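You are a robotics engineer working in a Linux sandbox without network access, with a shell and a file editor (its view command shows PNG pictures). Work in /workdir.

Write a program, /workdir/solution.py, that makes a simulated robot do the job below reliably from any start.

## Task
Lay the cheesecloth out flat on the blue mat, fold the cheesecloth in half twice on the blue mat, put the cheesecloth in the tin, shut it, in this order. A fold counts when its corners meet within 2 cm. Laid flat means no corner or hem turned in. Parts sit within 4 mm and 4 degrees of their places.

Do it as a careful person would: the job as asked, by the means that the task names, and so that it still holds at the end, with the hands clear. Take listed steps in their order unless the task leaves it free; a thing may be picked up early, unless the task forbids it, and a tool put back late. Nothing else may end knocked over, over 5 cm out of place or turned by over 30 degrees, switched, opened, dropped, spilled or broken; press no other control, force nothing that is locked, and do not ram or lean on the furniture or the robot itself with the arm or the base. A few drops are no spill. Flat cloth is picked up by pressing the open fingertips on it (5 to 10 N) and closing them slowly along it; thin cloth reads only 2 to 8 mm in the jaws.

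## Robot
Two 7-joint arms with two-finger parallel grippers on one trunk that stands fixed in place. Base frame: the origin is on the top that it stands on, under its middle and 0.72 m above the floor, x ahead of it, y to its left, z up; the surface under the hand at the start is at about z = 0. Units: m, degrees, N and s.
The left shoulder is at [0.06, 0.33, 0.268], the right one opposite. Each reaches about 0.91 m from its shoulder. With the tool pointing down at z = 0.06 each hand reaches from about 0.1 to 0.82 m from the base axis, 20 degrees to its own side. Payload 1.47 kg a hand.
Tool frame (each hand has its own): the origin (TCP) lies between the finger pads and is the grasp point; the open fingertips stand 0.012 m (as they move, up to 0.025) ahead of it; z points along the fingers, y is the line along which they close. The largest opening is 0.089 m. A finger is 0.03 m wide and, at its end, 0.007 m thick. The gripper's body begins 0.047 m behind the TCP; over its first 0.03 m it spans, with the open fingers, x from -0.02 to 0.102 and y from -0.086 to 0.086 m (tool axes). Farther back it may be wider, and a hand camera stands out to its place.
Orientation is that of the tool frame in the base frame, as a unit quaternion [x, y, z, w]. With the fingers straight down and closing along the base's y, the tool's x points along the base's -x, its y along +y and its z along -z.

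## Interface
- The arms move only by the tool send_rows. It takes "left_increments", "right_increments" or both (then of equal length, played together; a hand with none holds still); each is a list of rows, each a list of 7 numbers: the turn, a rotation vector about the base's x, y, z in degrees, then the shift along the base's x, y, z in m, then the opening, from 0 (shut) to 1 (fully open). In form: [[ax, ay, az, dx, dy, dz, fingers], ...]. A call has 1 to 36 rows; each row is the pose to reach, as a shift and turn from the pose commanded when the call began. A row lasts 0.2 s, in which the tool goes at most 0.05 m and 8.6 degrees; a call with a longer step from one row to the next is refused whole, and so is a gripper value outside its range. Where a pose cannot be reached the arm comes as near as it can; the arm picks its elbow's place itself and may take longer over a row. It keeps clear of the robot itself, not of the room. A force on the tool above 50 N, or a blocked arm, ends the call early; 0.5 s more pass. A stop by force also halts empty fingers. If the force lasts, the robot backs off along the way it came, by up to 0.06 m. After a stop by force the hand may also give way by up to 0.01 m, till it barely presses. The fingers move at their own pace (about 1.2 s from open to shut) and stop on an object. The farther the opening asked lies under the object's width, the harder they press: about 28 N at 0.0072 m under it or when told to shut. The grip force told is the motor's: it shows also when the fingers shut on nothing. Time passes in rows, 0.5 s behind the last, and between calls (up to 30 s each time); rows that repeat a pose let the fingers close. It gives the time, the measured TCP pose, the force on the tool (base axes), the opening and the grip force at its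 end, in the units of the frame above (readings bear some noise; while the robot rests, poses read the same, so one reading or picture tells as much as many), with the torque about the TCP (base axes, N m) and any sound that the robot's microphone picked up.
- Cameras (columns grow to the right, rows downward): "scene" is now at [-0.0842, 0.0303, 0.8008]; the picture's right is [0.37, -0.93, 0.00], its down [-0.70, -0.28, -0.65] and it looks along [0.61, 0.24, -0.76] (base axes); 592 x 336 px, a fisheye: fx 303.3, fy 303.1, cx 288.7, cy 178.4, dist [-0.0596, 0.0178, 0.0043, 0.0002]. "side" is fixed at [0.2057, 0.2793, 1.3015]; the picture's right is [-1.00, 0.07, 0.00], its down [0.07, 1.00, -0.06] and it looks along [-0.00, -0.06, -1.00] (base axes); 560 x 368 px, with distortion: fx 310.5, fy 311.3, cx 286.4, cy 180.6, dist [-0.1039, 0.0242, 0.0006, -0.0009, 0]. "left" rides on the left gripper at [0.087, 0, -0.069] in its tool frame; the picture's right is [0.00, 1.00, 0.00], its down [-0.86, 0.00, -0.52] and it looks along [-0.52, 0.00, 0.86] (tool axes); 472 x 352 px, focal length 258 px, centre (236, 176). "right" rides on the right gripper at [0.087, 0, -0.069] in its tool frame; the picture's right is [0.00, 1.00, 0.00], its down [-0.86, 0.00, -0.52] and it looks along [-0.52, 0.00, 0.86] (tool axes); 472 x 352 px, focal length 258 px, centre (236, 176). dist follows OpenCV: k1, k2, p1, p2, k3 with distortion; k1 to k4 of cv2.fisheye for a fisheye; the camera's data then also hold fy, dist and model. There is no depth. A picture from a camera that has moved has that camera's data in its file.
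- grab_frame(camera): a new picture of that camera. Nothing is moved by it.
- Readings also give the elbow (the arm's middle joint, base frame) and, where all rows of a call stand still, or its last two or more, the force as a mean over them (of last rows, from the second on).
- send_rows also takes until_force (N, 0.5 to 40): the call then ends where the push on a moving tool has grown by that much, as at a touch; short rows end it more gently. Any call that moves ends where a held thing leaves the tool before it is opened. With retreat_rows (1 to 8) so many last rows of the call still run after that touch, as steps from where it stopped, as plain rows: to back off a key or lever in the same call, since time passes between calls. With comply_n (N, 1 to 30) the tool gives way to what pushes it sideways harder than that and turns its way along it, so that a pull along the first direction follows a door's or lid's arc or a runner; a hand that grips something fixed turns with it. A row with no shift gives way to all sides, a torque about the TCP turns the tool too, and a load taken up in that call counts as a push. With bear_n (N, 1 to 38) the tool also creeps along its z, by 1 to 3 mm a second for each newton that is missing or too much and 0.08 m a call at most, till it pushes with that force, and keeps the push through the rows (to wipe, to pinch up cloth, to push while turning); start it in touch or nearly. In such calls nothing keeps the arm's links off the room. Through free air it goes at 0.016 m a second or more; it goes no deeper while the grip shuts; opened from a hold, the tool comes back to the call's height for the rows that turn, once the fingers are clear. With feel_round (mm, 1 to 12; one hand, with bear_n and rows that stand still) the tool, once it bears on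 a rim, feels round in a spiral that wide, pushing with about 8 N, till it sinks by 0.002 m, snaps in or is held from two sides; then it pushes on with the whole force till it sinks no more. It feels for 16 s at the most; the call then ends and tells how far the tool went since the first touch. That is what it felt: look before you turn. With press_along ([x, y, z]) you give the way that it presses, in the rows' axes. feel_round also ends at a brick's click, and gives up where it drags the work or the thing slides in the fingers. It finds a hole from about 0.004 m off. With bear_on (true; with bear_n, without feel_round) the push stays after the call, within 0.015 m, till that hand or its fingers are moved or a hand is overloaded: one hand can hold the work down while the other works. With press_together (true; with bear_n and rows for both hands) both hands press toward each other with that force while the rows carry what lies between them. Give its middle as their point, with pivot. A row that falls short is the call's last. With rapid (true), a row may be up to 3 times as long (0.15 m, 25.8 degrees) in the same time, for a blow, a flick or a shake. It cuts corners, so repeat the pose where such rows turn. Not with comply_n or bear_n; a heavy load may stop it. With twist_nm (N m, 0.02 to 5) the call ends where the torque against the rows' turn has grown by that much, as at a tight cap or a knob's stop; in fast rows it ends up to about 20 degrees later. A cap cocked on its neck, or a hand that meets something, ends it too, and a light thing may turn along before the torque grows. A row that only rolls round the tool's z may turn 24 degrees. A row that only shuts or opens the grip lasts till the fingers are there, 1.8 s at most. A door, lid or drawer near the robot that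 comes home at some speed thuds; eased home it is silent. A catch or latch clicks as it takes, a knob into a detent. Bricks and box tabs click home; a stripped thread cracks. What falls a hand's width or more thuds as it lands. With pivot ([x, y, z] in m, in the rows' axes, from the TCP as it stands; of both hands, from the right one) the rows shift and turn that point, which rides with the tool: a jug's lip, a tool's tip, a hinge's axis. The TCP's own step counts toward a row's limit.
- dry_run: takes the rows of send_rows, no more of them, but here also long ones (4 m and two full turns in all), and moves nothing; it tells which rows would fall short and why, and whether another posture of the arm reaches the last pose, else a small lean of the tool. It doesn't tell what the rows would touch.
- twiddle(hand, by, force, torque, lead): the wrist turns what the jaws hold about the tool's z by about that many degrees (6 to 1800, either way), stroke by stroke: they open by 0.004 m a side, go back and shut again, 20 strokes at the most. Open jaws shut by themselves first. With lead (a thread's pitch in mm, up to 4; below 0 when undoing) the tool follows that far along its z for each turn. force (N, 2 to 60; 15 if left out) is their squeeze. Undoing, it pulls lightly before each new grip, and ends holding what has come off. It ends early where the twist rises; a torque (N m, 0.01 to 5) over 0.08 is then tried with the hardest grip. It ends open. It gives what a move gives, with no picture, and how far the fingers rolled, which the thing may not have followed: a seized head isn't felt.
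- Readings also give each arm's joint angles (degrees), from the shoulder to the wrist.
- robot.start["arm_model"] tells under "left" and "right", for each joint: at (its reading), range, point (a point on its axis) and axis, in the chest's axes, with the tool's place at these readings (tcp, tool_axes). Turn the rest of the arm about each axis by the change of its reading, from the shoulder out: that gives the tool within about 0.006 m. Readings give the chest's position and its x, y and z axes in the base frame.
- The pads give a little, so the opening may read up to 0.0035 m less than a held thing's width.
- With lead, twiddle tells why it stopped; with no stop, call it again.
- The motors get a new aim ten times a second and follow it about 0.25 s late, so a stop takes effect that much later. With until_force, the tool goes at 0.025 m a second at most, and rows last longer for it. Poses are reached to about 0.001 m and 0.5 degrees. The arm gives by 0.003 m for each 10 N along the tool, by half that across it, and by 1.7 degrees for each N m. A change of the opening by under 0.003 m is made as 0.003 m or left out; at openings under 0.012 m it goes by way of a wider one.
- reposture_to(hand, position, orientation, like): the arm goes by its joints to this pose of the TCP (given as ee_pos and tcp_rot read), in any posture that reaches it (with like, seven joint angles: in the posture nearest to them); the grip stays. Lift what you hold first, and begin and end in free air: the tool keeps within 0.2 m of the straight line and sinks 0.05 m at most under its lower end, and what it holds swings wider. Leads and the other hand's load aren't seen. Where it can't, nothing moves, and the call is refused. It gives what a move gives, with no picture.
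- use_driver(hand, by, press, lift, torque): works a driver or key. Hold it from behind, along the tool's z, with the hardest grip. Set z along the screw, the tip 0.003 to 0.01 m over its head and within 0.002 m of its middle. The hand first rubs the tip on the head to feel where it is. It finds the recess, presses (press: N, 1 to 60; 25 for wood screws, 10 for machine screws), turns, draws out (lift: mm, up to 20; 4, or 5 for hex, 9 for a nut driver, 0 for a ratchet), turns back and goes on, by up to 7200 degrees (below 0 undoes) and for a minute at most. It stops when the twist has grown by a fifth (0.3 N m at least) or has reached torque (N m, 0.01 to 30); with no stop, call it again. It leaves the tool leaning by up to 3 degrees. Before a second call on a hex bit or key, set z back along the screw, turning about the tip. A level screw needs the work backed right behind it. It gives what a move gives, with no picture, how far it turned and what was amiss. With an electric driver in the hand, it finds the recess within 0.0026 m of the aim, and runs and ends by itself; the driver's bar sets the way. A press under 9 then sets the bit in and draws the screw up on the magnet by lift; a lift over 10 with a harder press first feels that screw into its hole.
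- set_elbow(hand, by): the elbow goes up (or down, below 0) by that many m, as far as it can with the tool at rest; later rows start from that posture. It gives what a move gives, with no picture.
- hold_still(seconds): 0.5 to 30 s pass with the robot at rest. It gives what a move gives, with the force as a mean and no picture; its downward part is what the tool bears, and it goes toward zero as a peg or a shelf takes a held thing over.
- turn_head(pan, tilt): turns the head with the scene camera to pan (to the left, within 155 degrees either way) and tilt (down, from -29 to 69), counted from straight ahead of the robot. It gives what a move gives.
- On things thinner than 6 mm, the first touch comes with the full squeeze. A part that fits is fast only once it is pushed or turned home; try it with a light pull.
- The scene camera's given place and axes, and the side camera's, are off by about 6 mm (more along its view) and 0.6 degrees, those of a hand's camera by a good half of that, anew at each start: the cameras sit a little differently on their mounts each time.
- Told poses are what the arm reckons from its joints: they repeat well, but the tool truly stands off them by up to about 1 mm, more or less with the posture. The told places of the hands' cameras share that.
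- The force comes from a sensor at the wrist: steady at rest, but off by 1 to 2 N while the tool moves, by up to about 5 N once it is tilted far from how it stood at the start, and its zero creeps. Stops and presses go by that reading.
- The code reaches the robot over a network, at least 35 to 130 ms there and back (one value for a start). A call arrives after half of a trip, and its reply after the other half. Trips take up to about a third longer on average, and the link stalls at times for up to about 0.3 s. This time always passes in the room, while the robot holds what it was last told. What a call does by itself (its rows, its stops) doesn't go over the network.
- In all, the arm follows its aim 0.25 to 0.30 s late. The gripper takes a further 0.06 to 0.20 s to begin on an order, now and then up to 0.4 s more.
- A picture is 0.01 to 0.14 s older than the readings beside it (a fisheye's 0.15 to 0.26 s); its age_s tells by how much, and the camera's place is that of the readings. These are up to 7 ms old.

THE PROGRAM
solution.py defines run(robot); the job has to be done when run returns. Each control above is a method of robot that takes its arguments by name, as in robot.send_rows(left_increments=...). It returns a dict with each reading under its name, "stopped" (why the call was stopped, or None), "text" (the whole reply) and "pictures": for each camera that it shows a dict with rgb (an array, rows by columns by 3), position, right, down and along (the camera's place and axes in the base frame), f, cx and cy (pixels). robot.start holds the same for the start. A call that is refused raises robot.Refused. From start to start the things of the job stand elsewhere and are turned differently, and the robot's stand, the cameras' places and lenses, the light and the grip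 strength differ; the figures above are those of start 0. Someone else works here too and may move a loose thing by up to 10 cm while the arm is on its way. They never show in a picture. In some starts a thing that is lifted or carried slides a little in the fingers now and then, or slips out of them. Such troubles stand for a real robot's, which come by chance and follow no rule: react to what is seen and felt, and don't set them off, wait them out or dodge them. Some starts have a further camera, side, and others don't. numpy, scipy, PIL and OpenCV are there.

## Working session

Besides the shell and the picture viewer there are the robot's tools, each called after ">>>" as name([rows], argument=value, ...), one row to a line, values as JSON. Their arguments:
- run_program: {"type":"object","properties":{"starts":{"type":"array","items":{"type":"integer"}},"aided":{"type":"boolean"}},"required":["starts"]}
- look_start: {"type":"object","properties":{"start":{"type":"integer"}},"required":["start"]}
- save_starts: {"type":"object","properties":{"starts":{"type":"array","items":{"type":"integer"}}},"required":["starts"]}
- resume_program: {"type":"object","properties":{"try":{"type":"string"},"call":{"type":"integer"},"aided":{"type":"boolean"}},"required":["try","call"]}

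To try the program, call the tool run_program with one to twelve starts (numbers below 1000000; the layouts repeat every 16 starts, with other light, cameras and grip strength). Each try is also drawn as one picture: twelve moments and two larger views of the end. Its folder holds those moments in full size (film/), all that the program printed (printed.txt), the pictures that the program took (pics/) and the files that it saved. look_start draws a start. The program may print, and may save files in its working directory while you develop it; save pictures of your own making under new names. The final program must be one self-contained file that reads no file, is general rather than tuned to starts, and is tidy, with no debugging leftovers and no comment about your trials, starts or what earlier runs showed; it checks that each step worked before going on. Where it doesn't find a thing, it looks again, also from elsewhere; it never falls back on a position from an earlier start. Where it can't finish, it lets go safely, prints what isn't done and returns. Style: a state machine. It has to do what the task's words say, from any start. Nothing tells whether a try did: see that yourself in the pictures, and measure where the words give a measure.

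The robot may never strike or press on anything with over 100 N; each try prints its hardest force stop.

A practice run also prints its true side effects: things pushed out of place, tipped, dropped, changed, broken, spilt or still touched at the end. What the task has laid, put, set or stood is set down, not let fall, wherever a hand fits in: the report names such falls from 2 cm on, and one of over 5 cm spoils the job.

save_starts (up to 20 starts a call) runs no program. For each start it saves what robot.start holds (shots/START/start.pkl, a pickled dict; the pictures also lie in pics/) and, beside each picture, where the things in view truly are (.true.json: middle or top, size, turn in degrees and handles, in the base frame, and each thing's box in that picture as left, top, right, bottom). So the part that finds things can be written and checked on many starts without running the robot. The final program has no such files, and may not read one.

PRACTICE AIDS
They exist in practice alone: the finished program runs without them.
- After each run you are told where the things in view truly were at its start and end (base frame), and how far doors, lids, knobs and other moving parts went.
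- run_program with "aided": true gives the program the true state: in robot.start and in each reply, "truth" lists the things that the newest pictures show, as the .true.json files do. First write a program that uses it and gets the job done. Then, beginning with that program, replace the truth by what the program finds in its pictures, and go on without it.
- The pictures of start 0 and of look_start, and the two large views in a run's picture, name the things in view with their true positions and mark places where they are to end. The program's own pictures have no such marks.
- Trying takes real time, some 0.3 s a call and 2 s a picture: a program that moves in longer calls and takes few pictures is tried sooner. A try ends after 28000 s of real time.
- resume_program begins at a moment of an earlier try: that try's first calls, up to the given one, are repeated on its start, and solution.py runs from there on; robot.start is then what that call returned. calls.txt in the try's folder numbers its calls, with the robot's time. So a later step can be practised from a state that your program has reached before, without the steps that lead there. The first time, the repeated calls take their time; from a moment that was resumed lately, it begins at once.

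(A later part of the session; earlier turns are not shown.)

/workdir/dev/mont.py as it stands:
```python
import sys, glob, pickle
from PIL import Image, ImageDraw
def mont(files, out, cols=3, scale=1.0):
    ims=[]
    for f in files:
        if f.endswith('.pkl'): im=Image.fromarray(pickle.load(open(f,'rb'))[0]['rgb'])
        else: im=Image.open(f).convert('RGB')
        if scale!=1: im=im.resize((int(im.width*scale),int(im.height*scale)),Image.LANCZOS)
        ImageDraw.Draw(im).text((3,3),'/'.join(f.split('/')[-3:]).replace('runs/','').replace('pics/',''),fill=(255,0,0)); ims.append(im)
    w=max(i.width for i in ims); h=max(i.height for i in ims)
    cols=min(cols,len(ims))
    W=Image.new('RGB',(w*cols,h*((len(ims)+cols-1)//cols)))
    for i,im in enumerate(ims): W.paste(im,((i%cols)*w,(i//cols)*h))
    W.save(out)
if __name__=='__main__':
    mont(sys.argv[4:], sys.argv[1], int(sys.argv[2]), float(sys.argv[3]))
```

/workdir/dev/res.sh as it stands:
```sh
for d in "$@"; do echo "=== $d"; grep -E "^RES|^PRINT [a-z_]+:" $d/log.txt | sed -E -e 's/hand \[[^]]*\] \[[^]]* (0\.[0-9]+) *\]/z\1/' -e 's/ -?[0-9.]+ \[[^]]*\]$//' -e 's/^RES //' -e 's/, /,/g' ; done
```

>>> run_program(starts=[240,241,242,243,244,245,246,247,249,252,253,254], aided=true)

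```text
start 240: the program ran to its end; ended at 430 s after 198 calls; force stops 0; side effects: none; picture: runs/050_start240/film.png
truly, at the start (base frame, m): cheesecloth middle [0.357, -0.159, 0.017], its own corners [[0.275, -0.187, 0.003], [0.284, -0.099, 0.001], [0.316, -0.063, 0.001], [0.497, -0.163, 0.002]], 32% lying open; blue mat top [0.325, 0.2, 0.003], turned 90.0 degrees; tin top [0.402, 0.54, 0.004], turned 90.0 degrees; tin lid middle [0.073, 0.624, 0.02], turned 43.0 degrees
truly, at the end (base frame, m): cheesecloth middle [0.338, 0.183, 0.006], its own corners [[0.468, 0.266, 0.011], [0.211, 0.3, 0.023], [0.203, 0.042, 0.005], [0.493, 0.061, 0.004]], 83% lying open; blue mat top [0.325, 0.2, 0.003], turned 90.0 degrees; tin top [0.402, 0.54, 0.004], turned 90.0 degrees; tin lid middle [0.073, 0.624, 0.02], turned 43.0 degrees; tin middle [0.402, 0.54, 0.025], turned 90.0 degrees
settle: the packet does not lie folded in the tin
take_heap: the cloth lies out of reach
assess: the cloth does not lie as it should
['assess'] 1571

start 241: the program ran to its end; ended at 415 s after 194 calls; force stops 4, the hardest at 77 N; side effects: none; picture: runs/050_start241/film.png
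truly, at the start (base frame, m): cheesecloth middle [0.208, -0.137, 0.018], its own corners [[0.127, -0.19, 0.001], [0.116, -0.099, 0.001], [0.158, -0.024, 0.002], [0.363, -0.167, 0.001]], 37% lying open; blue mat top [0.225, 0.25, 0.003], turned 90.0 degrees; tin top [0.302, 0.59, 0.004], turned 90.0 degrees; tin lid middle [0.007, 0.719, 0.02], turned -37.0 degrees; tin middle [0.302, 0.59, 0.025], turned 90.0 degrees
truly, at the end (base frame, m): cheesecloth middle [0.329, 0.316, 0.01], its own corners [[0.394, 0.382, 0.01], [0.398, 0.374, 0.011], [0.382, 0.379, 0.033], [0.397, 0.381, 0.004]], 24% lying open; blue mat top [0.225, 0.25, 0.003], turned 90.0 degrees; tin top [0.302, 0.59, 0.004], turned 90.0 degrees; tin lid middle [0.007, 0.719, 0.02], turned -37.0 degrees; tin middle [0.302, 0.59, 0.025], turned 90.0 degrees
mend: the left hand fell short of [0.14 0.35 0.08]
mend: the left hand fell short of [0.14 0.35 0.08]
mend: the left hand fell short of [0.14 0.35 0.08]
mend: the left hand fell short of [0.14 0.35 0.08]
assess: the cloth does not lie as it should
fold_twice: the left hand fell short of [0.38 0.41 0.04]
stow: a layer was missed
['stow'] 1412

start 242: the program ran to its end; ended at 328 s after 157 calls; force stops 0; side effects: none; picture: runs/050_start242/film.png
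truly, at the start (base frame, m): cheesecloth middle [0.231, -0.187, 0.016], its own corners [[0.134, -0.193, 0.004], [0.153, -0.105, 0.001], [0.207, -0.071, 0.001], [0.358, -0.258, 0.002]], 36% lying open; blue mat top [0.275, 0.25, 0.003], turned 90.0 degrees; tin top [0.352, 0.59, 0.004], turned 90.0 degrees; tin lid middle [0.025, 0.634, 0.02], turned 78.0 degrees; tin middle [0.352, 0.59, 0.025], turned 90.0 degrees
truly, at the end (base frame, m): cheesecloth middle [0.341, 0.584, 0.009], its own corners [[0.399, 0.641, 0.005], [0.415, 0.636, 0.005], [0.419, 0.666, 0.006], [0.422, 0.646, 0.009]], 29% lying open; blue mat top [0.275, 0.25, 0.003], turned 90.0 degrees; tin top [0.352, 0.59, 0.004], turned 90.0 degrees; tin lid middle [0.025, 0.634, 0.02], turned 78.0 degrees; tin middle [0.352, 0.59, 0.025], turned 90.0 degrees
fold_twice: the edge has rolled up
['check_stowed'] 1272

start 243: the program ran to its end; ended at 457 s after 209 calls; force stops 0; side effects: none; picture: runs/050_start243/film.png
truly, at the start (base frame, m): cheesecloth middle [0.307, -0.122, 0.019], its own corners [[0.234, -0.184, 0.001], [0.236, -0.085, 0.001], [0.239, -0.028, 0.008], [0.46, -0.141, 0.002]], 37% lying open; blue mat top [0.275, 0.25, 0.003], turned 90.0 degrees; tin top [0.352, 0.59, 0.004], turned 90.0 degrees; tin lid middle [0.002, 0.628, 0.02], turned 73.0 degrees; tin middle [0.352, 0.59, 0.025], turned 90.0 degrees
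truly, at the end (base frame, m): cheesecloth middle [0.377, 0.231, 0.007], its own corners [[0.436, 0.381, 0.004], [0.449, 0.368, 0.015], [0.448, 0.095, 0.004], [0.441, 0.104, 0.004]], 48% lying open; blue mat top [0.275, 0.25, 0.003], turned 90.0 degrees; tin top [0.352, 0.59, 0.004], turned 90.0 degrees; tin lid middle [0.002, 0.628, 0.02], turned 73.0 degrees
settle: the packet does not lie folded in the tin
fold_twice: the edge has rolled up
['fold_twice'] 1724

start 244: the program ran to its end; ended at 254 s after 128 calls; force stops 0; side effects: none; picture: runs/050_start244/film.png
truly, at the start (base frame, m): cheesecloth middle [0.307, -0.13, 0.018], its own corners [[0.217, -0.14, 0.001], [0.213, -0.053, 0.001], [0.297, -0.019, 0.001], [0.443, -0.204, 0.001]], 36% lying open; blue mat top [0.325, 0.25, 0.003], turned 90.0 degrees; tin top [0.402, 0.59, 0.004], turned 90.0 degrees; tin lid middle [-0.012, 0.582, 0.02], turned 94.0 degrees; tin middle [0.402, 0.59, 0.025], turned 90.0 degrees
truly, at the end (base frame, m): cheesecloth middle [0.395, 0.573, 0.012], its own corners [[0.481, 0.6, 0.005], [0.466, 0.63, 0.005], [0.47, 0.647, 0.009], [0.469, 0.646, 0.012]], 28% lying open; blue mat top [0.325, 0.25, 0.003], turned 90.0 degrees; tin top [0.402, 0.59, 0.004], turned 90.0 degrees; tin lid middle [-0.012, 0.582, 0.02], turned 94.0 degrees; tin middle [0.402, 0.59, 0.025], turned 90.0 degrees
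['check_stowed'] 1010

start 245: the program ran to its end; ended at 379 s after 163 calls; force stops 0; side effects: none; picture: runs/050_start245/film.png
truly, at the start (base frame, m): cheesecloth middle [0.374, -0.121, 0.015], its own corners [[0.289, -0.142, 0.009], [0.271, -0.061, 0.001], [0.341, -0.014, 0.001], [0.516, -0.133, 0.012]], 34% lying open; blue mat top [0.325, 0.25, 0.003], turned 90.0 degrees; tin top [0.402, 0.59, 0.004], turned 90.0 degrees; tin lid middle [0.088, 0.622, 0.02], turned 164.0 degrees
truly, at the end (base frame, m): cheesecloth middle [0.348, 0.233, 0.005], its own corners [[0.491, 0.384, 0.004], [0.437, 0.149, 0.007], [0.2, 0.082, 0.004], [0.198, 0.372, 0.006]], 96% lying open; blue mat top [0.325, 0.25, 0.003], turned 90.0 degrees; tin top [0.402, 0.59, 0.004], turned 90.0 degrees; tin lid middle [0.088, 0.622, 0.02], turned 164.0 degrees; tin middle [0.402, 0.59, 0.025], turned 90.0 degrees
assess: the cloth does not lie as it should
assess: the cloth does not lie as it should
assess: the cloth does not lie as it should
['assess'] 1460

start 246: the program ran to its end; ended at 276 s after 145 calls; force stops 0; side effects: none; picture: runs/050_start246/film.png
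truly, at the start (base frame, m): cheesecloth middle [0.391, -0.155, 0.019], its own corners [[0.297, -0.158, 0.002], [0.332, -0.068, 0.001], [0.385, -0.034, 0.001], [0.516, -0.242, 0.001]], 36% lying open; blue mat top [0.325, 0.2, 0.003], turned 90.0 degrees; tin top [0.402, 0.54, 0.004], turned 90.0 degrees; tin lid middle [0.097, 0.535, 0.02], turned 104.0 degrees
truly, at the end (base frame, m): cheesecloth middle [0.4, 0.537, 0.008], its own corners [[0.467, 0.605, 0.005], [0.463, 0.612, 0.006], [0.47, 0.614, 0.021], [0.473, 0.597, 0.02]], 27% lying open; blue mat top [0.325, 0.2, 0.003], turned 90.0 degrees; tin top [0.402, 0.54, 0.004], turned 90.0 degrees; tin lid middle [0.4, 0.54, 0.058], turned 90.0 degrees; tin middle [0.402, 0.54, 0.025], turned 90.0 degrees
The cloth lies folded in the shut tin.
['check_shut'] 1046

start 247: the program ran to its end; ended at 270 s after 131 calls; force stops 0; side effects: none; picture: runs/050_start247/film.png
truly, at the start (base frame, m): cheesecloth middle [0.321, -0.179, 0.015], its own corners [[0.231, -0.191, 0.003], [0.227, -0.106, 0.001], [0.303, -0.061, 0.001], [0.462, -0.235, 0.001]], 35% lying open; blue mat top [0.275, 0.25, 0.003], turned 90.0 degrees; tin top [0.352, 0.59, 0.004], turned 90.0 degrees; tin lid middle [0.025, 0.585, 0.02], turned 125.0 degrees; tin middle [0.352, 0.59, 0.025], turned 90.0 degrees
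truly, at the end (base frame, m): cheesecloth middle [0.335, 0.573, 0.013], its own corners [[0.418, 0.603, 0.007], [0.394, 0.634, 0.008], [0.409, 0.647, 0.006], [0.408, 0.639, 0.014]], 27% lying open; blue mat top [0.275, 0.25, 0.003], turned 90.0 degrees; tin top [0.352, 0.59, 0.004], turned 90.0 degrees; tin lid middle [0.025, 0.585, 0.02], turned 125.0 degrees; tin middle [0.352, 0.59, 0.025], turned 90.0 degrees
['check_stowed'] 989

start 249: the program ran to its end; ended at 541 s after 240 calls; force stops 0; side effects: strain cloth is still touched; picture: runs/050_start249/film.png
truly, at the start (base frame, m): cheesecloth middle [0.343, -0.254, 0.016], its own corners [[0.254, -0.277, 0.005], [0.248, -0.188, 0.001], [0.302, -0.149, 0.001], [0.474, -0.271, 0.004]], 32% lying open; blue mat top [0.325, 0.2, 0.003], turned 90.0 degrees; tin top [0.402, 0.54, 0.004], turned 90.0 degrees; tin lid middle [0.083, 0.559, 0.02], turned -63.0 degrees
truly, at the end (base frame, m): cheesecloth middle [0.383, -0.048, 0.211], its own corners [[0.379, 0.128, 0.218], [0.395, 0.026, 0.058], [0.392, -0.172, 0.177], [0.374, -0.128, 0.19]], 15% lying open; blue mat top [0.325, 0.2, 0.003], turned 90.0 degrees; tin top [0.402, 0.54, 0.004], turned 90.0 degrees; tin lid middle [0.083, 0.559, 0.02], turned -63.0 degrees
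settle: the packet does not lie folded in the tin
take_trailing_corner: no two opposite corners were found
['take_trailing_corner'] 2551

start 252: the program ran to its end; ended at 424 s after 210 calls; force stops 0; side effects: strain cloth is still touched; pressed on cloth bench shelter with the arm or base; picture: runs/050_start252/film.png
truly, at the start (base frame, m): cheesecloth middle [0.169, -0.117, 0.016], its own corners [[0.076, -0.124, 0.002], [0.077, -0.037, 0.001], [0.181, 0.001, 0.001], [0.295, -0.201, 0.002]], 35% lying open; blue mat top [0.225, 0.25, 0.003], turned 90.0 degrees; tin top [0.302, 0.59, 0.004], turned 90.0 degrees; tin lid middle [0.034, 0.649, 0.02], turned 82.0 degrees; tin middle [0.302, 0.59, 0.025], turned 90.0 degrees
truly, at the end (base frame, m): cheesecloth middle [0.255, 0.301, 0.007], its own corners [[0.412, 0.43, 0.004], [0.35, 0.213, 0.016], [0.107, 0.205, 0.014], [0.12, 0.432, 0.004]], 74% lying open; blue mat top [0.225, 0.25, 0.003], turned 90.0 degrees; tin top [0.302, 0.59, 0.004], turned 90.0 degrees; tin lid middle [0.034, 0.649, 0.02], turned 82.0 degrees
mend: the left hand fell short of [0.14 0.36 0.08]
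mend: the left hand fell short of [0.14 0.36 0.08]
mend: the left hand fell short of [0.14 0.36 0.08]
mend: the left hand fell short of [0.14 0.36 0.08]
assess: the cloth does not lie as it should
assess: the cloth does not lie as it should
assess: stopped in row 3 (left hand): the arm was blocked (upper arm on something outside); the commanded pose is now the measured one
take_heap: the left arm cannot go straight to [0.38 0.56 0.22]
free_hands: the left arm cannot go straight to [0.21 0.35 0.35]
assess: the cloth does not lie as it should
['assess'] 1547

start 253: the program ran to its end; ended at 262 s after 128 calls; force stops 0; side effects: none; picture: runs/050_start253/film.png
truly, at the start (base frame, m): cheesecloth middle [0.237, -0.185, 0.018], its own corners [[0.155, -0.244, 0.003], [0.156, -0.139, 0.001], [0.166, -0.095, 0.001], [0.389, -0.193, 0.002]], 36% lying open; blue mat top [0.275, 0.15, 0.003], turned 90.0 degrees; tin top [0.352, 0.49, 0.004], turned 90.0 degrees; tin lid middle [0.044, 0.563, 0.02], turned 48.0 degrees
truly, at the end (base frame, m): cheesecloth middle [0.354, 0.482, 0.009], its own corners [[0.415, 0.547, 0.005], [0.415, 0.558, 0.005], [0.43, 0.563, 0.013], [0.43, 0.541, 0.012]], 27% lying open; blue mat top [0.275, 0.15, 0.003], turned 90.0 degrees; tin top [0.352, 0.49, 0.004], turned 90.0 degrees; tin lid middle [0.044, 0.563, 0.02], turned 48.0 degrees; tin middle [0.352, 0.49, 0.025], turned 90.0 degrees
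['check_stowed'] 1051

start 254: the program ran to its end; ended at 260 s after 127 calls; force stops 0; side effects: none; picture: runs/050_start254/film.png
truly, at the start (base frame, m): cheesecloth middle [0.354, -0.195, 0.018], its own corners [[0.251, -0.19, 0.001], [0.313, -0.118, 0.001], [0.398, -0.07, 0.008], [0.459, -0.304, 0.002]], 37% lying open; blue mat top [0.325, 0.15, 0.003], turned 90.0 degrees; tin top [0.402, 0.49, 0.004], turned 90.0 degrees; tin lid middle [0.092, 0.561, 0.02], turned -90.0 degrees
truly, at the end (base frame, m): cheesecloth middle [0.418, 0.509, 0.009], its own corners [[0.485, 0.574, 0.005], [0.482, 0.578, 0.005], [0.483, 0.591, 0.014], [0.479, 0.583, 0.023]], 26% lying open; blue mat top [0.325, 0.15, 0.003], turned 90.0 degrees; tin top [0.402, 0.49, 0.004], turned 90.0 degrees; tin lid middle [0.092, 0.561, 0.02], turned -90.0 degrees; tin middle [0.402, 0.49, 0.025], turned 90.0 degrees
['check_stowed'] 981
```

```bash
cd /workdir; sh dev/res.sh runs/050_* | cut -c1-130
```

```text
=== runs/050_start240
freed z0.004 [[4,-3,1],[7,-297,0],[-1,-299,0]] 2D 299 3D 299 g 0.0487 0.0487
strip z0.004 [[4,-3,1],[7,-297,0],[-1,-299,0]] 2D 299 3D 299 g 0.0887 0.0887
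rub lr z0.004 [[4,-2,1],[2,-246,10],[-2,-245,2]] 2D 246 3D 246 g 0.0037 0.0043
presmooth z0.004 [[4,-2,1],[2,9,12],[8,-8,13]] 2D 18 3D 18 g 0.0397 0.0403
rub l z0.003 [[4,-1,1],[2,12,2],[10,1,5]] 2D 14 3D 14 g 0.0415 0.0403
folded z0.004 [[4,-2,1],[3,10,10],[10,-2,13]] 2D 14 3D 17 g 0.0403 0.0403
rub l z0.004 [[4,2,0],[3,3,21],[2,-1,27]] 2D 4 3D 27 g 0.004 0.0887
freed z0.001 [[-127,8,19],[64,166,14],[63,170,18]] 2D 250 3D 250 g 0.0707 0.0887
PRINT settle: the packet does not lie folded in the tin
PRINT take_heap: the cloth lies out of reach
PRINT assess: the cloth does not lie as it should
=== runs/050_start241
PRINT mend: the left hand fell short of [0.14 0.35 0.08]
PRINT mend: the left hand fell short of [0.14 0.35 0.08]
PRINT mend: the left hand fell short of [0.14 0.35 0.08]
PRINT mend: the left hand fell short of [0.14 0.35 0.08]
PRINT assess: the cloth does not lie as it should
freed z0.008 [[10,-296,-4],[3,-304,-4],[-6,-6,-4]] 2D 304 3D 304 g 0.0484 0.0484
strip z0.008 [[10,-296,-4],[3,-304,-4],[-6,-6,-4]] 2D 304 3D 304 g 0.0884 0.0884
rub lr z0.007 [[-1,-257,40],[1,-251,5],[-6,-5,-3]] 2D 257 3D 260 g 0.0036 0.0044
PRINT fold_twice: the left hand fell short of [0.38 0.41 0.04]
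rub l z0.009 [[-1,-1,7],[-14,-17,34],[-3,-5,-5]] 2D 22 3D 42 g 0.0044 0.0888
freed z0.01 [[4,-8,1],[-12,-3,23],[3,-1,-6]] 2D 17 3D 33 g 0.0712 0.0888
PRINT stow: a layer was missed
=== runs/050_start242
freed z0.004 [[9,-4,0],[10,-299,1],[6,-297,0]] 2D 299 3D 299 g 0.0488 0.0488
strip z0.004 [[9,-4,0],[10,-299,1],[6,-297,0]] 2D 299 3D 299 g 0.0888 0.0888
rub lr z0.004 [[9,-4,0],[5,-249,3],[0,-249,1]] 2D 249 3D 249 g 0.0099 0.0053
freed z0.004 [[9,-4,0],[3,-285,0],[1,-280,0]] 2D 285 3D 285 g 0.06 0.0607
PRINT fold_twice: the edge has rolled up
strip z0.004 [[9,-4,0],[3,-285,0],[1,-280,0]] 2D 285 3D 285 g 0.0888 0.0888
rub lr z0.004 [[9,-4,0],[5,-235,2],[-1,-235,3]] 2D 235 3D 235 g 0.0039 0.006
presmooth z0.004 [[9,-4,0],[10,26,3],[11,-2,10]] 2D 30 3D 30 g 0.04 0.0396
rub l z0.003 [[9,-3,1],[9,26,6],[11,2,15]] 2D 29 3D 29 g 0.0389 0.0396
folded z0.004 [[9,-3,0],[10,27,2],[15,3,12]] 2D 30 3D 30 g 0.0412 0.0396
rub l z0.004 [[1,0,1],[11,12,17],[8,6,26]] 2D 16 3D 28 g 0.0039 0.0883
freed z0.005 [[12,-3,0],[18,23,13],[21,4,8]] 2D 29 3D 32 g 0.0708 0.0883
presmooth z0.005 [[12,-3,0],[18,23,13],[21,4,8]] 2D 29 3D 32 g 0.0888 0.0883
rub l z0.005 [[16,-6,-1],[20,23,0],[22,4,0]] 2D 30 3D 30 g 0.0407 0.0883
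stowed z0.005 [[16,-5,0],[20,25,1],[23,5,4]] 2D 32 3D 32 g 0.04 0.0883
=== runs/050_start243
freed z0.004 [[6,1,0],[8,-294,5],[5,-295,0]] 2D 296 3D 296 g 0.0488 0.0488
strip z0.004 [[6,1,0],[8,-294,5],[5,-295,0]] 2D 296 3D 296 g 0.0887 0.0887
rub lr z0.004 [[6,-1,0],[5,-249,11],[2,-247,1]] 2D 249 3D 249 g 0.004 0.0067
presmooth z0.004 [[7,0,1],[-1,31,5],[-11,24,8]] 2D 32 3D 32 g 0.0395 0.04
rub l z0.004 [[7,0,1],[-1,33,4],[-12,25,10]] 2D 34 3D 34 g 0.0393 0.04
folded z0.004 [[7,0,1],[7,34,4],[12,27,8]] 2D 35 3D 35 g 0.0413 0.04
rub l z0.004 [[1,4,0],[14,19,12],[10,12,19]] 2D 24 3D 26 g 0.0045 0.0887
freed z0.022 [[-36,1,11],[149,170,-17],[145,170,-7]] 2D 251 3D 252 g 0.0712 0.0887
PRINT settle: the packet does not lie folded in the tin
rub l z0.007 [[289,-16,7],[273,-303,-3],[-20,-276,2]] 2D 408 3D 408 g 0.0685 0.0887
rub l z0.006 [[291,18,8],[285,-273,-2],[-9,-245,2]] 2D 399 3D 399 g 0.0132 0.0887
rub l z0.006 [[281,-26,8],[268,-316,-2],[-26,-288,3]] 2D 414 3D 414 g 0.0848 0.0887
freed z0.004 [[13,-12,11],[17,-304,1],[10,-297,0]] 2D 304 3D 304 g 0.0488 0.0488
strip z0.004 [[13,-12,11],[17,-304,1],[10,-297,0]] 2D 304 3D 304 g 0.0887 0.0887
rub lr z0.004 [[13,-13,11],[15,-258,2],[8,-258,0]] 2D 258 3D 258 g 0.0107 0.004
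freed z0.004 [[13,-13,11],[12,-286,0],[5,-277,0]] 2D 286 3D 286 g 0.0605 0.0607
PRINT fold_twice: the edge has rolled up
=== runs/050_start244
freed z0.004 [[2,-1,5],[3,-297,5],[-1,-298,0]] 2D 298 3D 298 g 0.049 0.049
strip z0.004 [[2,-1,5],[3,-297,5],[-1,-298,0]] 2D 298 3D 298 g 0.0887 0.0887
rub lr z0.004 [[3,-1,5],[1,-248,11],[-2,-247,1]] 2D 248 3D 248 g 0.0044 0.0031
presmooth z0.004 [[3,-2,2],[6,6,11],[4,-7,14]] 2D 13 3D 16 g 0.0401 0.0401
rub l z0.004 [[2,-2,0],[6,9,3],[13,6,10]] 2D 14 3D 17 g 0.0408 0.0401
folded z0.004 [[3,-1,1],[9,9,9],[16,0,14]] 2D 16 3D 21 g 0.0408 0.0401
rub l z0.004 [[1,2,2],[3,4,16],[0,-1,21]] 2D 6 3D 21 g 0.0037 0.0884
freed z0.005 [[-18,26,0],[-10,37,2],[-10,39,10]] 2D 40 3D 41 g 0.0707 0.0884
presmooth z0.005 [[-18,26,0],[-10,37,2],[-10,39,10]] 2D 40 3D 41 g 0.0887 0.0884
rub l z0.005 [[-17,37,-1],[-11,51,0],[-12,53,3]] 2D 54 3D 54 g 0.0411 0.0884
stowed z0.005 [[-15,30,0],[-11,47,4],[-12,46,7]] 2D 48 3D 48 g 0.0408 0.0884
=== runs/050_start245
PRINT assess: the cloth does not lie as it should
PRINT assess: the cloth does not lie as it should
PRINT assess: the cloth does not lie as it should
=== runs/050_start246
freed z0.004 [[5,-3,0],[8,-298,0],[1,-299,0]] 2D 299 3D 299 g 0.0487 0.0487
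strip z0.004 [[5,-3,0],[8,-298,0],[1,-299,0]] 2D 299 3D 299 g 0.0888 0.0888
rub lr z0.004 [[5,-3,1],[1,-249,9],[-1,-247,1]] 2D 249 3D 249 g 0.0036 0.004
presmooth z0.004 [[5,-3,1],[5,0,13],[5,-14,13]] 2D 15 3D 20 g 0.0397 0.0397
rub l z0.004 [[5,-3,0],[6,4,1],[6,-9,4]] 2D 13 3D 13 g 0.0416 0.0397
folded z0.004 [[4,-3,1],[6,2,10],[6,-12,13]] 2D 14 3D 19 g 0.0403 0.0397
rub l z0.004 [[0,-3,0],[0,-1,26],[-5,-8,32]] 2D 9 3D 33 g 0.0044 0.0884
freed z0.005 [[-1,2,1],[5,4,20],[5,-5,15]] 2D 9 3D 21 g 0.0712 0.0884
presmooth z0.005 [[-1,2,1],[5,4,20],[5,-5,15]] 2D 9 3D 21 g 0.0888 0.0884
rub l z0.005 [[-2,6,0],[4,11,5],[5,-9,3]] 2D 20 3D 20 g 0.0412 0.0884
stowed z0.005 [[-4,7,1],[3,9,16],[6,-8,15]] 2D 18 3D 23 g 0.0412 0.0884
=== runs/050_start247
freed z0.031 [[25,0,0],[27,-287,-25],[21,-288,-27]] 2D 289 3D 290 g 0.0488 0.0485
strip z0.031 [[25,0,0],[27,-287,-25],[21,-288,-27]] 2D 289 3D 290 g 0.0887 0.0884
rub lr z0.007 [[11,-5,1],[6,-248,7],[2,-247,-2]] 2D 248 3D 248 g 0.0041 0.0041
presmooth z0.004 [[9,-7,1],[14,9,8],[7,-9,14]] 2D 19 3D 20 g 0.0399 0.0396
rub l z0.004 [[9,-6,0],[15,12,2],[11,-3,3]] 2D 19 3D 19 g 0.0411 0.0396
folded z0.004 [[9,-6,2],[15,11,8],[11,-6,13]] 2D 19 3D 20 g 0.0411 0.0396
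rub l z0.004 [[4,3,1],[4,3,23],[2,0,18]] 2D 5 3D 24 g 0.0036 0.0887
freed z0.006 [[-20,37,4],[-9,41,35],[-10,36,24]] 2D 42 3D 55 g 0.0712 0.0887
presmooth z0.006 [[-20,37,4],[-9,41,35],[-10,36,24]] 2D 42 3D 55 g 0.0887 0.0887
rub l z0.005 [[-22,42,-1],[-5,48,0],[-4,36,1]] 2D 48 3D 48 g 0.0417 0.0887
stowed z0.007 [[-24,31,1],[-9,44,-1],[-10,36,7]] 2D 45 3D 45 g 0.0408 0.0887
=== runs/050_start249
freed z0.004 [[-1,-2,2],[4,-298,1],[-3,-298,0]] 2D 298 3D 298 g 0.0488 0.0488
strip z0.004 [[-1,-2,2],[4,-298,1],[-3,-298,0]] 2D 298 3D 298 g 0.0887 0.0887
rub lr z0.004 [[0,-2,2],[-2,-247,4],[-8,-247,0]] 2D 247 3D 247 g 0.0065 0.0043
presmooth z0.004 [[-1,-1,2],[2,12,13],[-1,0,16]] 2D 13 3D 18 g 0.0403 0.0403
rub l z0.004 [[-1,-1,2],[1,12,13],[-1,5,16]] 2D 13 3D 18 g 0.0428 0.0403
folded z0.004 [[-1,-1,2],[1,11,15],[1,4,17]] 2D 12 3D 19 g 0.0412 0.0403
rub l z0.004 [[0,0,1],[5,5,18],[-1,-4,23]] 2D 11 3D 23 g 0.0049 0.0887
freed z0.005 [[-8,76,0],[4,92,27],[-4,95,33]] 2D 95 3D 101 g 0.0713 0.0887
PRINT settle: the packet does not lie folded in the tin
PRINT take_trailing_corner: no two opposite corners were found
=== runs/050_start252
PRINT mend: the left hand fell short of [0.14 0.36 0.08]
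PRINT mend: the left hand fell short of [0.14 0.36 0.08]
PRINT mend: the left hand fell short of [0.14 0.36 0.08]
PRINT mend: the left hand fell short of [0.14 0.36 0.08]
PRINT assess: the cloth does not lie as it should
PRINT assess: the cloth does not lie as it should
PRINT assess: stopped in row 3 (left hand): the arm was blocked (upper arm on something outside); the commanded pose is now the me
PRINT take_heap: the left arm cannot go straight to [0.38 0.56 0.22]
PRINT free_hands: the left arm cannot go straight to [0.21 0.35 0.35]
PRINT assess: the cloth does not lie as it should
=== runs/050_start253
freed z0.004 [[11,-4,1],[13,-299,5],[6,-298,0]] 2D 299 3D 299 g 0.0483 0.0486
strip z0.004 [[11,-4,1],[13,-299,5],[6,-298,0]] 2D 299 3D 299 g 0.0885 0.0889
rub lr z0.004 [[11,-4,2],[7,-249,9],[1,-248,1]] 2D 249 3D 249 g 0.0049 0.0042
presmooth z0.004 [[9,-7,0],[18,5,3],[7,-9,13]] 2D 19 3D 20 g 0.0399 0.0399
rub l z0.004 [[9,-6,0],[18,6,0],[11,-2,2]] 2D 19 3D 19 g 0.0403 0.0399
folded z0.004 [[9,-7,0],[18,3,8],[10,-7,12]] 2D 18 3D 20 g 0.0407 0.0399
rub l z0.004 [[7,5,0],[18,9,14],[0,2,23]] 2D 20 3D 25 g 0.0049 0.0889
freed z0.005 [[1,9,0],[17,13,12],[16,-13,29]] 2D 27 3D 39 g 0.0714 0.0889
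presmooth z0.005 [[1,9,0],[16,15,11],[11,-4,8]] 2D 22 3D 25 g 0.0885 0.0889
rub l z0.004 [[0,11,1],[13,15,10],[16,-7,4]] 2D 24 3D 24 g 0.041 0.0889
stowed z0.005 [[0,11,0],[15,16,8],[15,-6,7]] 2D 23 3D 24 g 0.0407 0.0889
=== runs/050_start254
freed z0.004 [[1,-6,0],[-2,-297,0],[-7,-298,0]] 2D 298 3D 298 g 0.0488 0.0485
strip z0.004 [[1,-6,0],[-2,-297,0],[-7,-298,0]] 2D 298 3D 298 g 0.0887 0.0884
rub lr z0.004 [[1,-6,0],[-2,-250,10],[-11,-248,2]] 2D 250 3D 250 g 0.0044 0.0044
presmooth z0.004 [[3,-3,0],[5,4,15],[-2,-6,15]] 2D 12 3D 17 g 0.0396 0.0396
rub l z0.004 [[3,-3,1],[5,7,7],[-1,-1,10]] 2D 10 3D 12 g 0.0428 0.0396
folded z0.004 [[3,-3,0],[6,5,13],[0,-5,16]] 2D 12 3D 17 g 0.0399 0.0396
rub l z0.004 [[-3,0,0],[-2,1,28],[-11,-9,30]] 2D 14 3D 33 g 0.0044 0.0887
freed z0.005 [[-5,5,0],[-2,19,17],[-7,9,26]] 2D 19 3D 28 g 0.0712 0.0887
presmooth z0.005 [[-5,5,0],[-2,19,17],[-7,9,26]] 2D 19 3D 28 g 0.0887 0.0887
rub l z0.005 [[-3,3,0],[-3,16,10],[-7,10,16]] 2D 16 3D 20 g 0.0405 0.0887
stowed z0.005 [[-3,4,0],[-2,17,9],[-6,9,18]] 2D 17 3D 21 g 0.0405 0.0887
```

```bash
cd /workdir; for r in 049_start222 049_start224 049_start225 049_start230 049_start231 050_start240 050_start244 050_start246 050_start247 050_start254; do echo "== $r"; grep -E "gather" runs/$r/moves.txt | grep -v grab_frame | tail -4 | sed -E 's/J\[[^]]*\]//' | cut -c1-260; done
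```

```text
== 049_start222
243.6 +3.3 send_rows move<hover<gather<stow | l [0.4566 0.2762 0.0613] -135 [-0. -0.] g88.4  F[0.1, -0.1, 0.2]
244.9 +1.3 send_rows move<gather<stow | l [0.4563 0.2756 0.0113] -135 [ 0. -0.] g88.4  F[0.2, 0.2, 0.4]
252.7 +7.8 send_rows rub<gather<stow | l [0.4577 0.2755 0.0026] -135 [ 0. -0.] g4.0  F[-1.2, 1.3, 9.3]
== 049_start224
232.1 +3.0 reposture_to reposture<hover<gather<stow | l [0.4549 0.3268 0.1015] -138 [-0.  0.] g88.9  F[-0.3, -0.4, -0.2]
233.7 +1.6 send_rows move<hover<gather<stow | l [0.4553 0.3274 0.0611] -138 [-0.  0.] g88.9  F[-0.5, -0.3, -0.4]
235.0 +1.3 send_rows move<gather<stow | l [0.4541 0.3264 0.0102] -138 [ 0. -0.] g88.9  F[-0.1, -0.5, 0.0]
244.6 +9.6 send_rows rub<gather<stow | l [0.4556 0.3269 0.0033] -137 [0. 0.] g4.6  F[-1.7, 0.6, 10.2]
== 049_start225
403.4 +2.3 reposture_to reposture<hover<gather<stow | l [0.3995 0.3654 0.1009] -150 [0. 0.] g88.8  F[0.2, 0.1, 0.5]
404.3 +0.9 send_rows move<hover<gather<stow | l [0.399  0.3686 0.0611] -150 [-0. -0.] g88.8  F[-0.1, 0.1, 0.4]
406.5 +2.2 send_rows move<gather<stow | l [0.3987 0.3661 0.011 ] -150 [ 0. -0.] g88.8  F[-0.4, 0.5, 0.6]
418.5 +12.0 send_rows rub<gather<stow | l [0.3999 0.3671 0.003 ] -150 [0. 0.] g4.8  F[-0.1, 0.0, 11.3]
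== 049_start230
353.5 +3.4 reposture_to reposture<hover<gather<stow | l [0.4475 0.3513 0.1008] -127 [-0.  0.] g88.8  F[-0.4, -0.2, -0.1]
354.4 +0.9 send_rows move<hover<gather<stow | l [0.4469 0.3514 0.0614] -127 [-0.  0.] g88.8  F[-0.3, -0.2, 0.0]
355.8 +1.4 send_rows move<gather<stow | l [0.4476 0.3513 0.0113] -127 [-0. -0.] g88.8  F[-0.4, -0.3, 0.0]
368.9 +13.1 send_rows rub<gather<stow | l [0.4477 0.3529 0.0028] -126 [ 0. -0.] g6.4  F[-3.3, 3.6, 9.9]
== 049_start231
266.1 +3.0 reposture_to reposture<hover<gather<stow | l [0.4494 0.3778 0.102 ] -142 [0. 0.] g88.9  F[0.4, -0.1, -0.2]
266.9 +0.8 send_rows move<hover<gather<stow | l [0.4495 0.3765 0.0609] -142 [-0. -0.] g88.9  F[0.2, 0.0, 0.0]
268.2 +1.3 send_rows move<gather<stow | l [0.4497 0.377  0.0102] -142 [0. 0.] g88.9  F[0.3, -0.1, 0.1]
276.4 +8.2 send_rows rub<gather<stow | l [0.4514 0.3781 0.0031] -141 [0. 0.] g3.8  F[-0.1, 1.6, 9.5]
== 050_start240
209.9 +2.5 reposture_to reposture<hover<gather<stow | l [0.4467 0.3278 0.1007] -135 [-0. -0.] g88.7  F[0.1, -0.3, 0.1]
210.8 +0.9 send_rows move<hover<gather<stow | l [0.4458 0.3282 0.061 ] -135 [-0. -0.] g88.7  F[-0.2, -0.6, 0.2]
212.2 +1.4 send_rows move<gather<stow | l [0.4467 0.3276 0.0042] -135 [ 0. -0.] g88.7  F[-0.1, -0.3, 0.5]
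223.7 +11.5 send_rows rub<gather<stow | l [0.4477 0.3288 0.0027] -135 [0. 0.] g4.0  F[-1.6, 1.9, 8.5]
== 050_start244
206.5 +2.0 send_rows move<gather<stow | l [0.4618 0.3779 0.0036] -140 [ 0. -0.] g88.7  F[-0.1, -0.3, 0.0]
208.8 +2.3 send_rows rub<gather<stow | l [ 0.4644  0.3778 -0.0034] -140 [-0.  0.] g70.0  F[0.1, -0.5, 0.1] stopped in row 6 (left hand): the held thing left the tool; the commanded pose is now the measured one
211.3 +2.5 send_rows rub<gather<stow | l [ 0.4664  0.3784 -0.0011] -140 [-0. -0.] g61.2  F[0.1, -0.3, 0.7] stopped in row 4 (left hand): the held thing left the tool; the commanded pose is now the measured one
221.2 +9.9 send_rows rub<gather<stow | l [0.4678 0.3792 0.0026] -140 [0. 0.] g3.7  F[-2.1, 0.7, 10.1]
== 050_start246
207.3 +3.1 send_rows move<hover<gather<stow | l [0.4507 0.3109 0.0614] -140 [-0.  0.] g88.8  F[0.3, 0.2, -0.2]
208.6 +1.3 send_rows move<gather<stow | l [0.451  0.311  0.0032] -140 [-0. -0.] g88.8  F[0.3, 0.2, 0.2]
217.0 +8.4 send_rows rub<gather<stow | l [0.4524 0.3111 0.0028] -140 [0. 0.] g4.4  F[-0.8, 1.1, 8.6]
== 050_start247
219.9 +0.8 send_rows move<hover<gather<stow | l [0.4478 0.3822 0.0614] -148 [ 0. -0.] g88.7  F[-0.5, -0.1, -0.1]
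221.2 +1.3 send_rows move<gather<stow | l [0.4475 0.3813 0.0041] -149 [-0.  0.] g88.7  F[-0.2, -0.6, 0.4]
224.6 +3.4 send_rows rub<gather<stow | l [ 0.4513  0.3801 -0.0011] -149 [0. 0.] g63.6  F[-0.7, -0.4, 0.1] stopped in row 8 (left hand): the held thing left the tool; the commanded pose is now the measured one
235.2 +10.6 send_rows rub<gather<stow | l [0.4518 0.3812 0.0031] -149 [0. 0.] g3.6  F[-1.3, 2.3, 9.9]
== 050_start254
215.0 +2.7 send_rows move<hover<gather<stow | l [0.4563 0.2695 0.0603] -141 [-0.  0.] g88.7  F[-0.1, 0.0, 0.4]
216.5 +1.5 send_rows move<gather<stow | l [0.4563 0.271  0.0042] -141 [0. 0.] g88.7  F[0.1, -0.2, 0.1]
224.8 +8.3 send_rows rub<gather<stow | l [0.4579 0.2717 0.0029] -141 [0. 0.] g4.4  F[-0.5, 2.3, 9.4]
```

```bash
cd /workdir; python3 dev/mont.py pics/m.png 4 0.9 $(for n in 240 244 246 247; do ls runs/050_start$n/p0*stow_left.pkl | sed -n '2,5p'; done)
```

```text
(no output)
```

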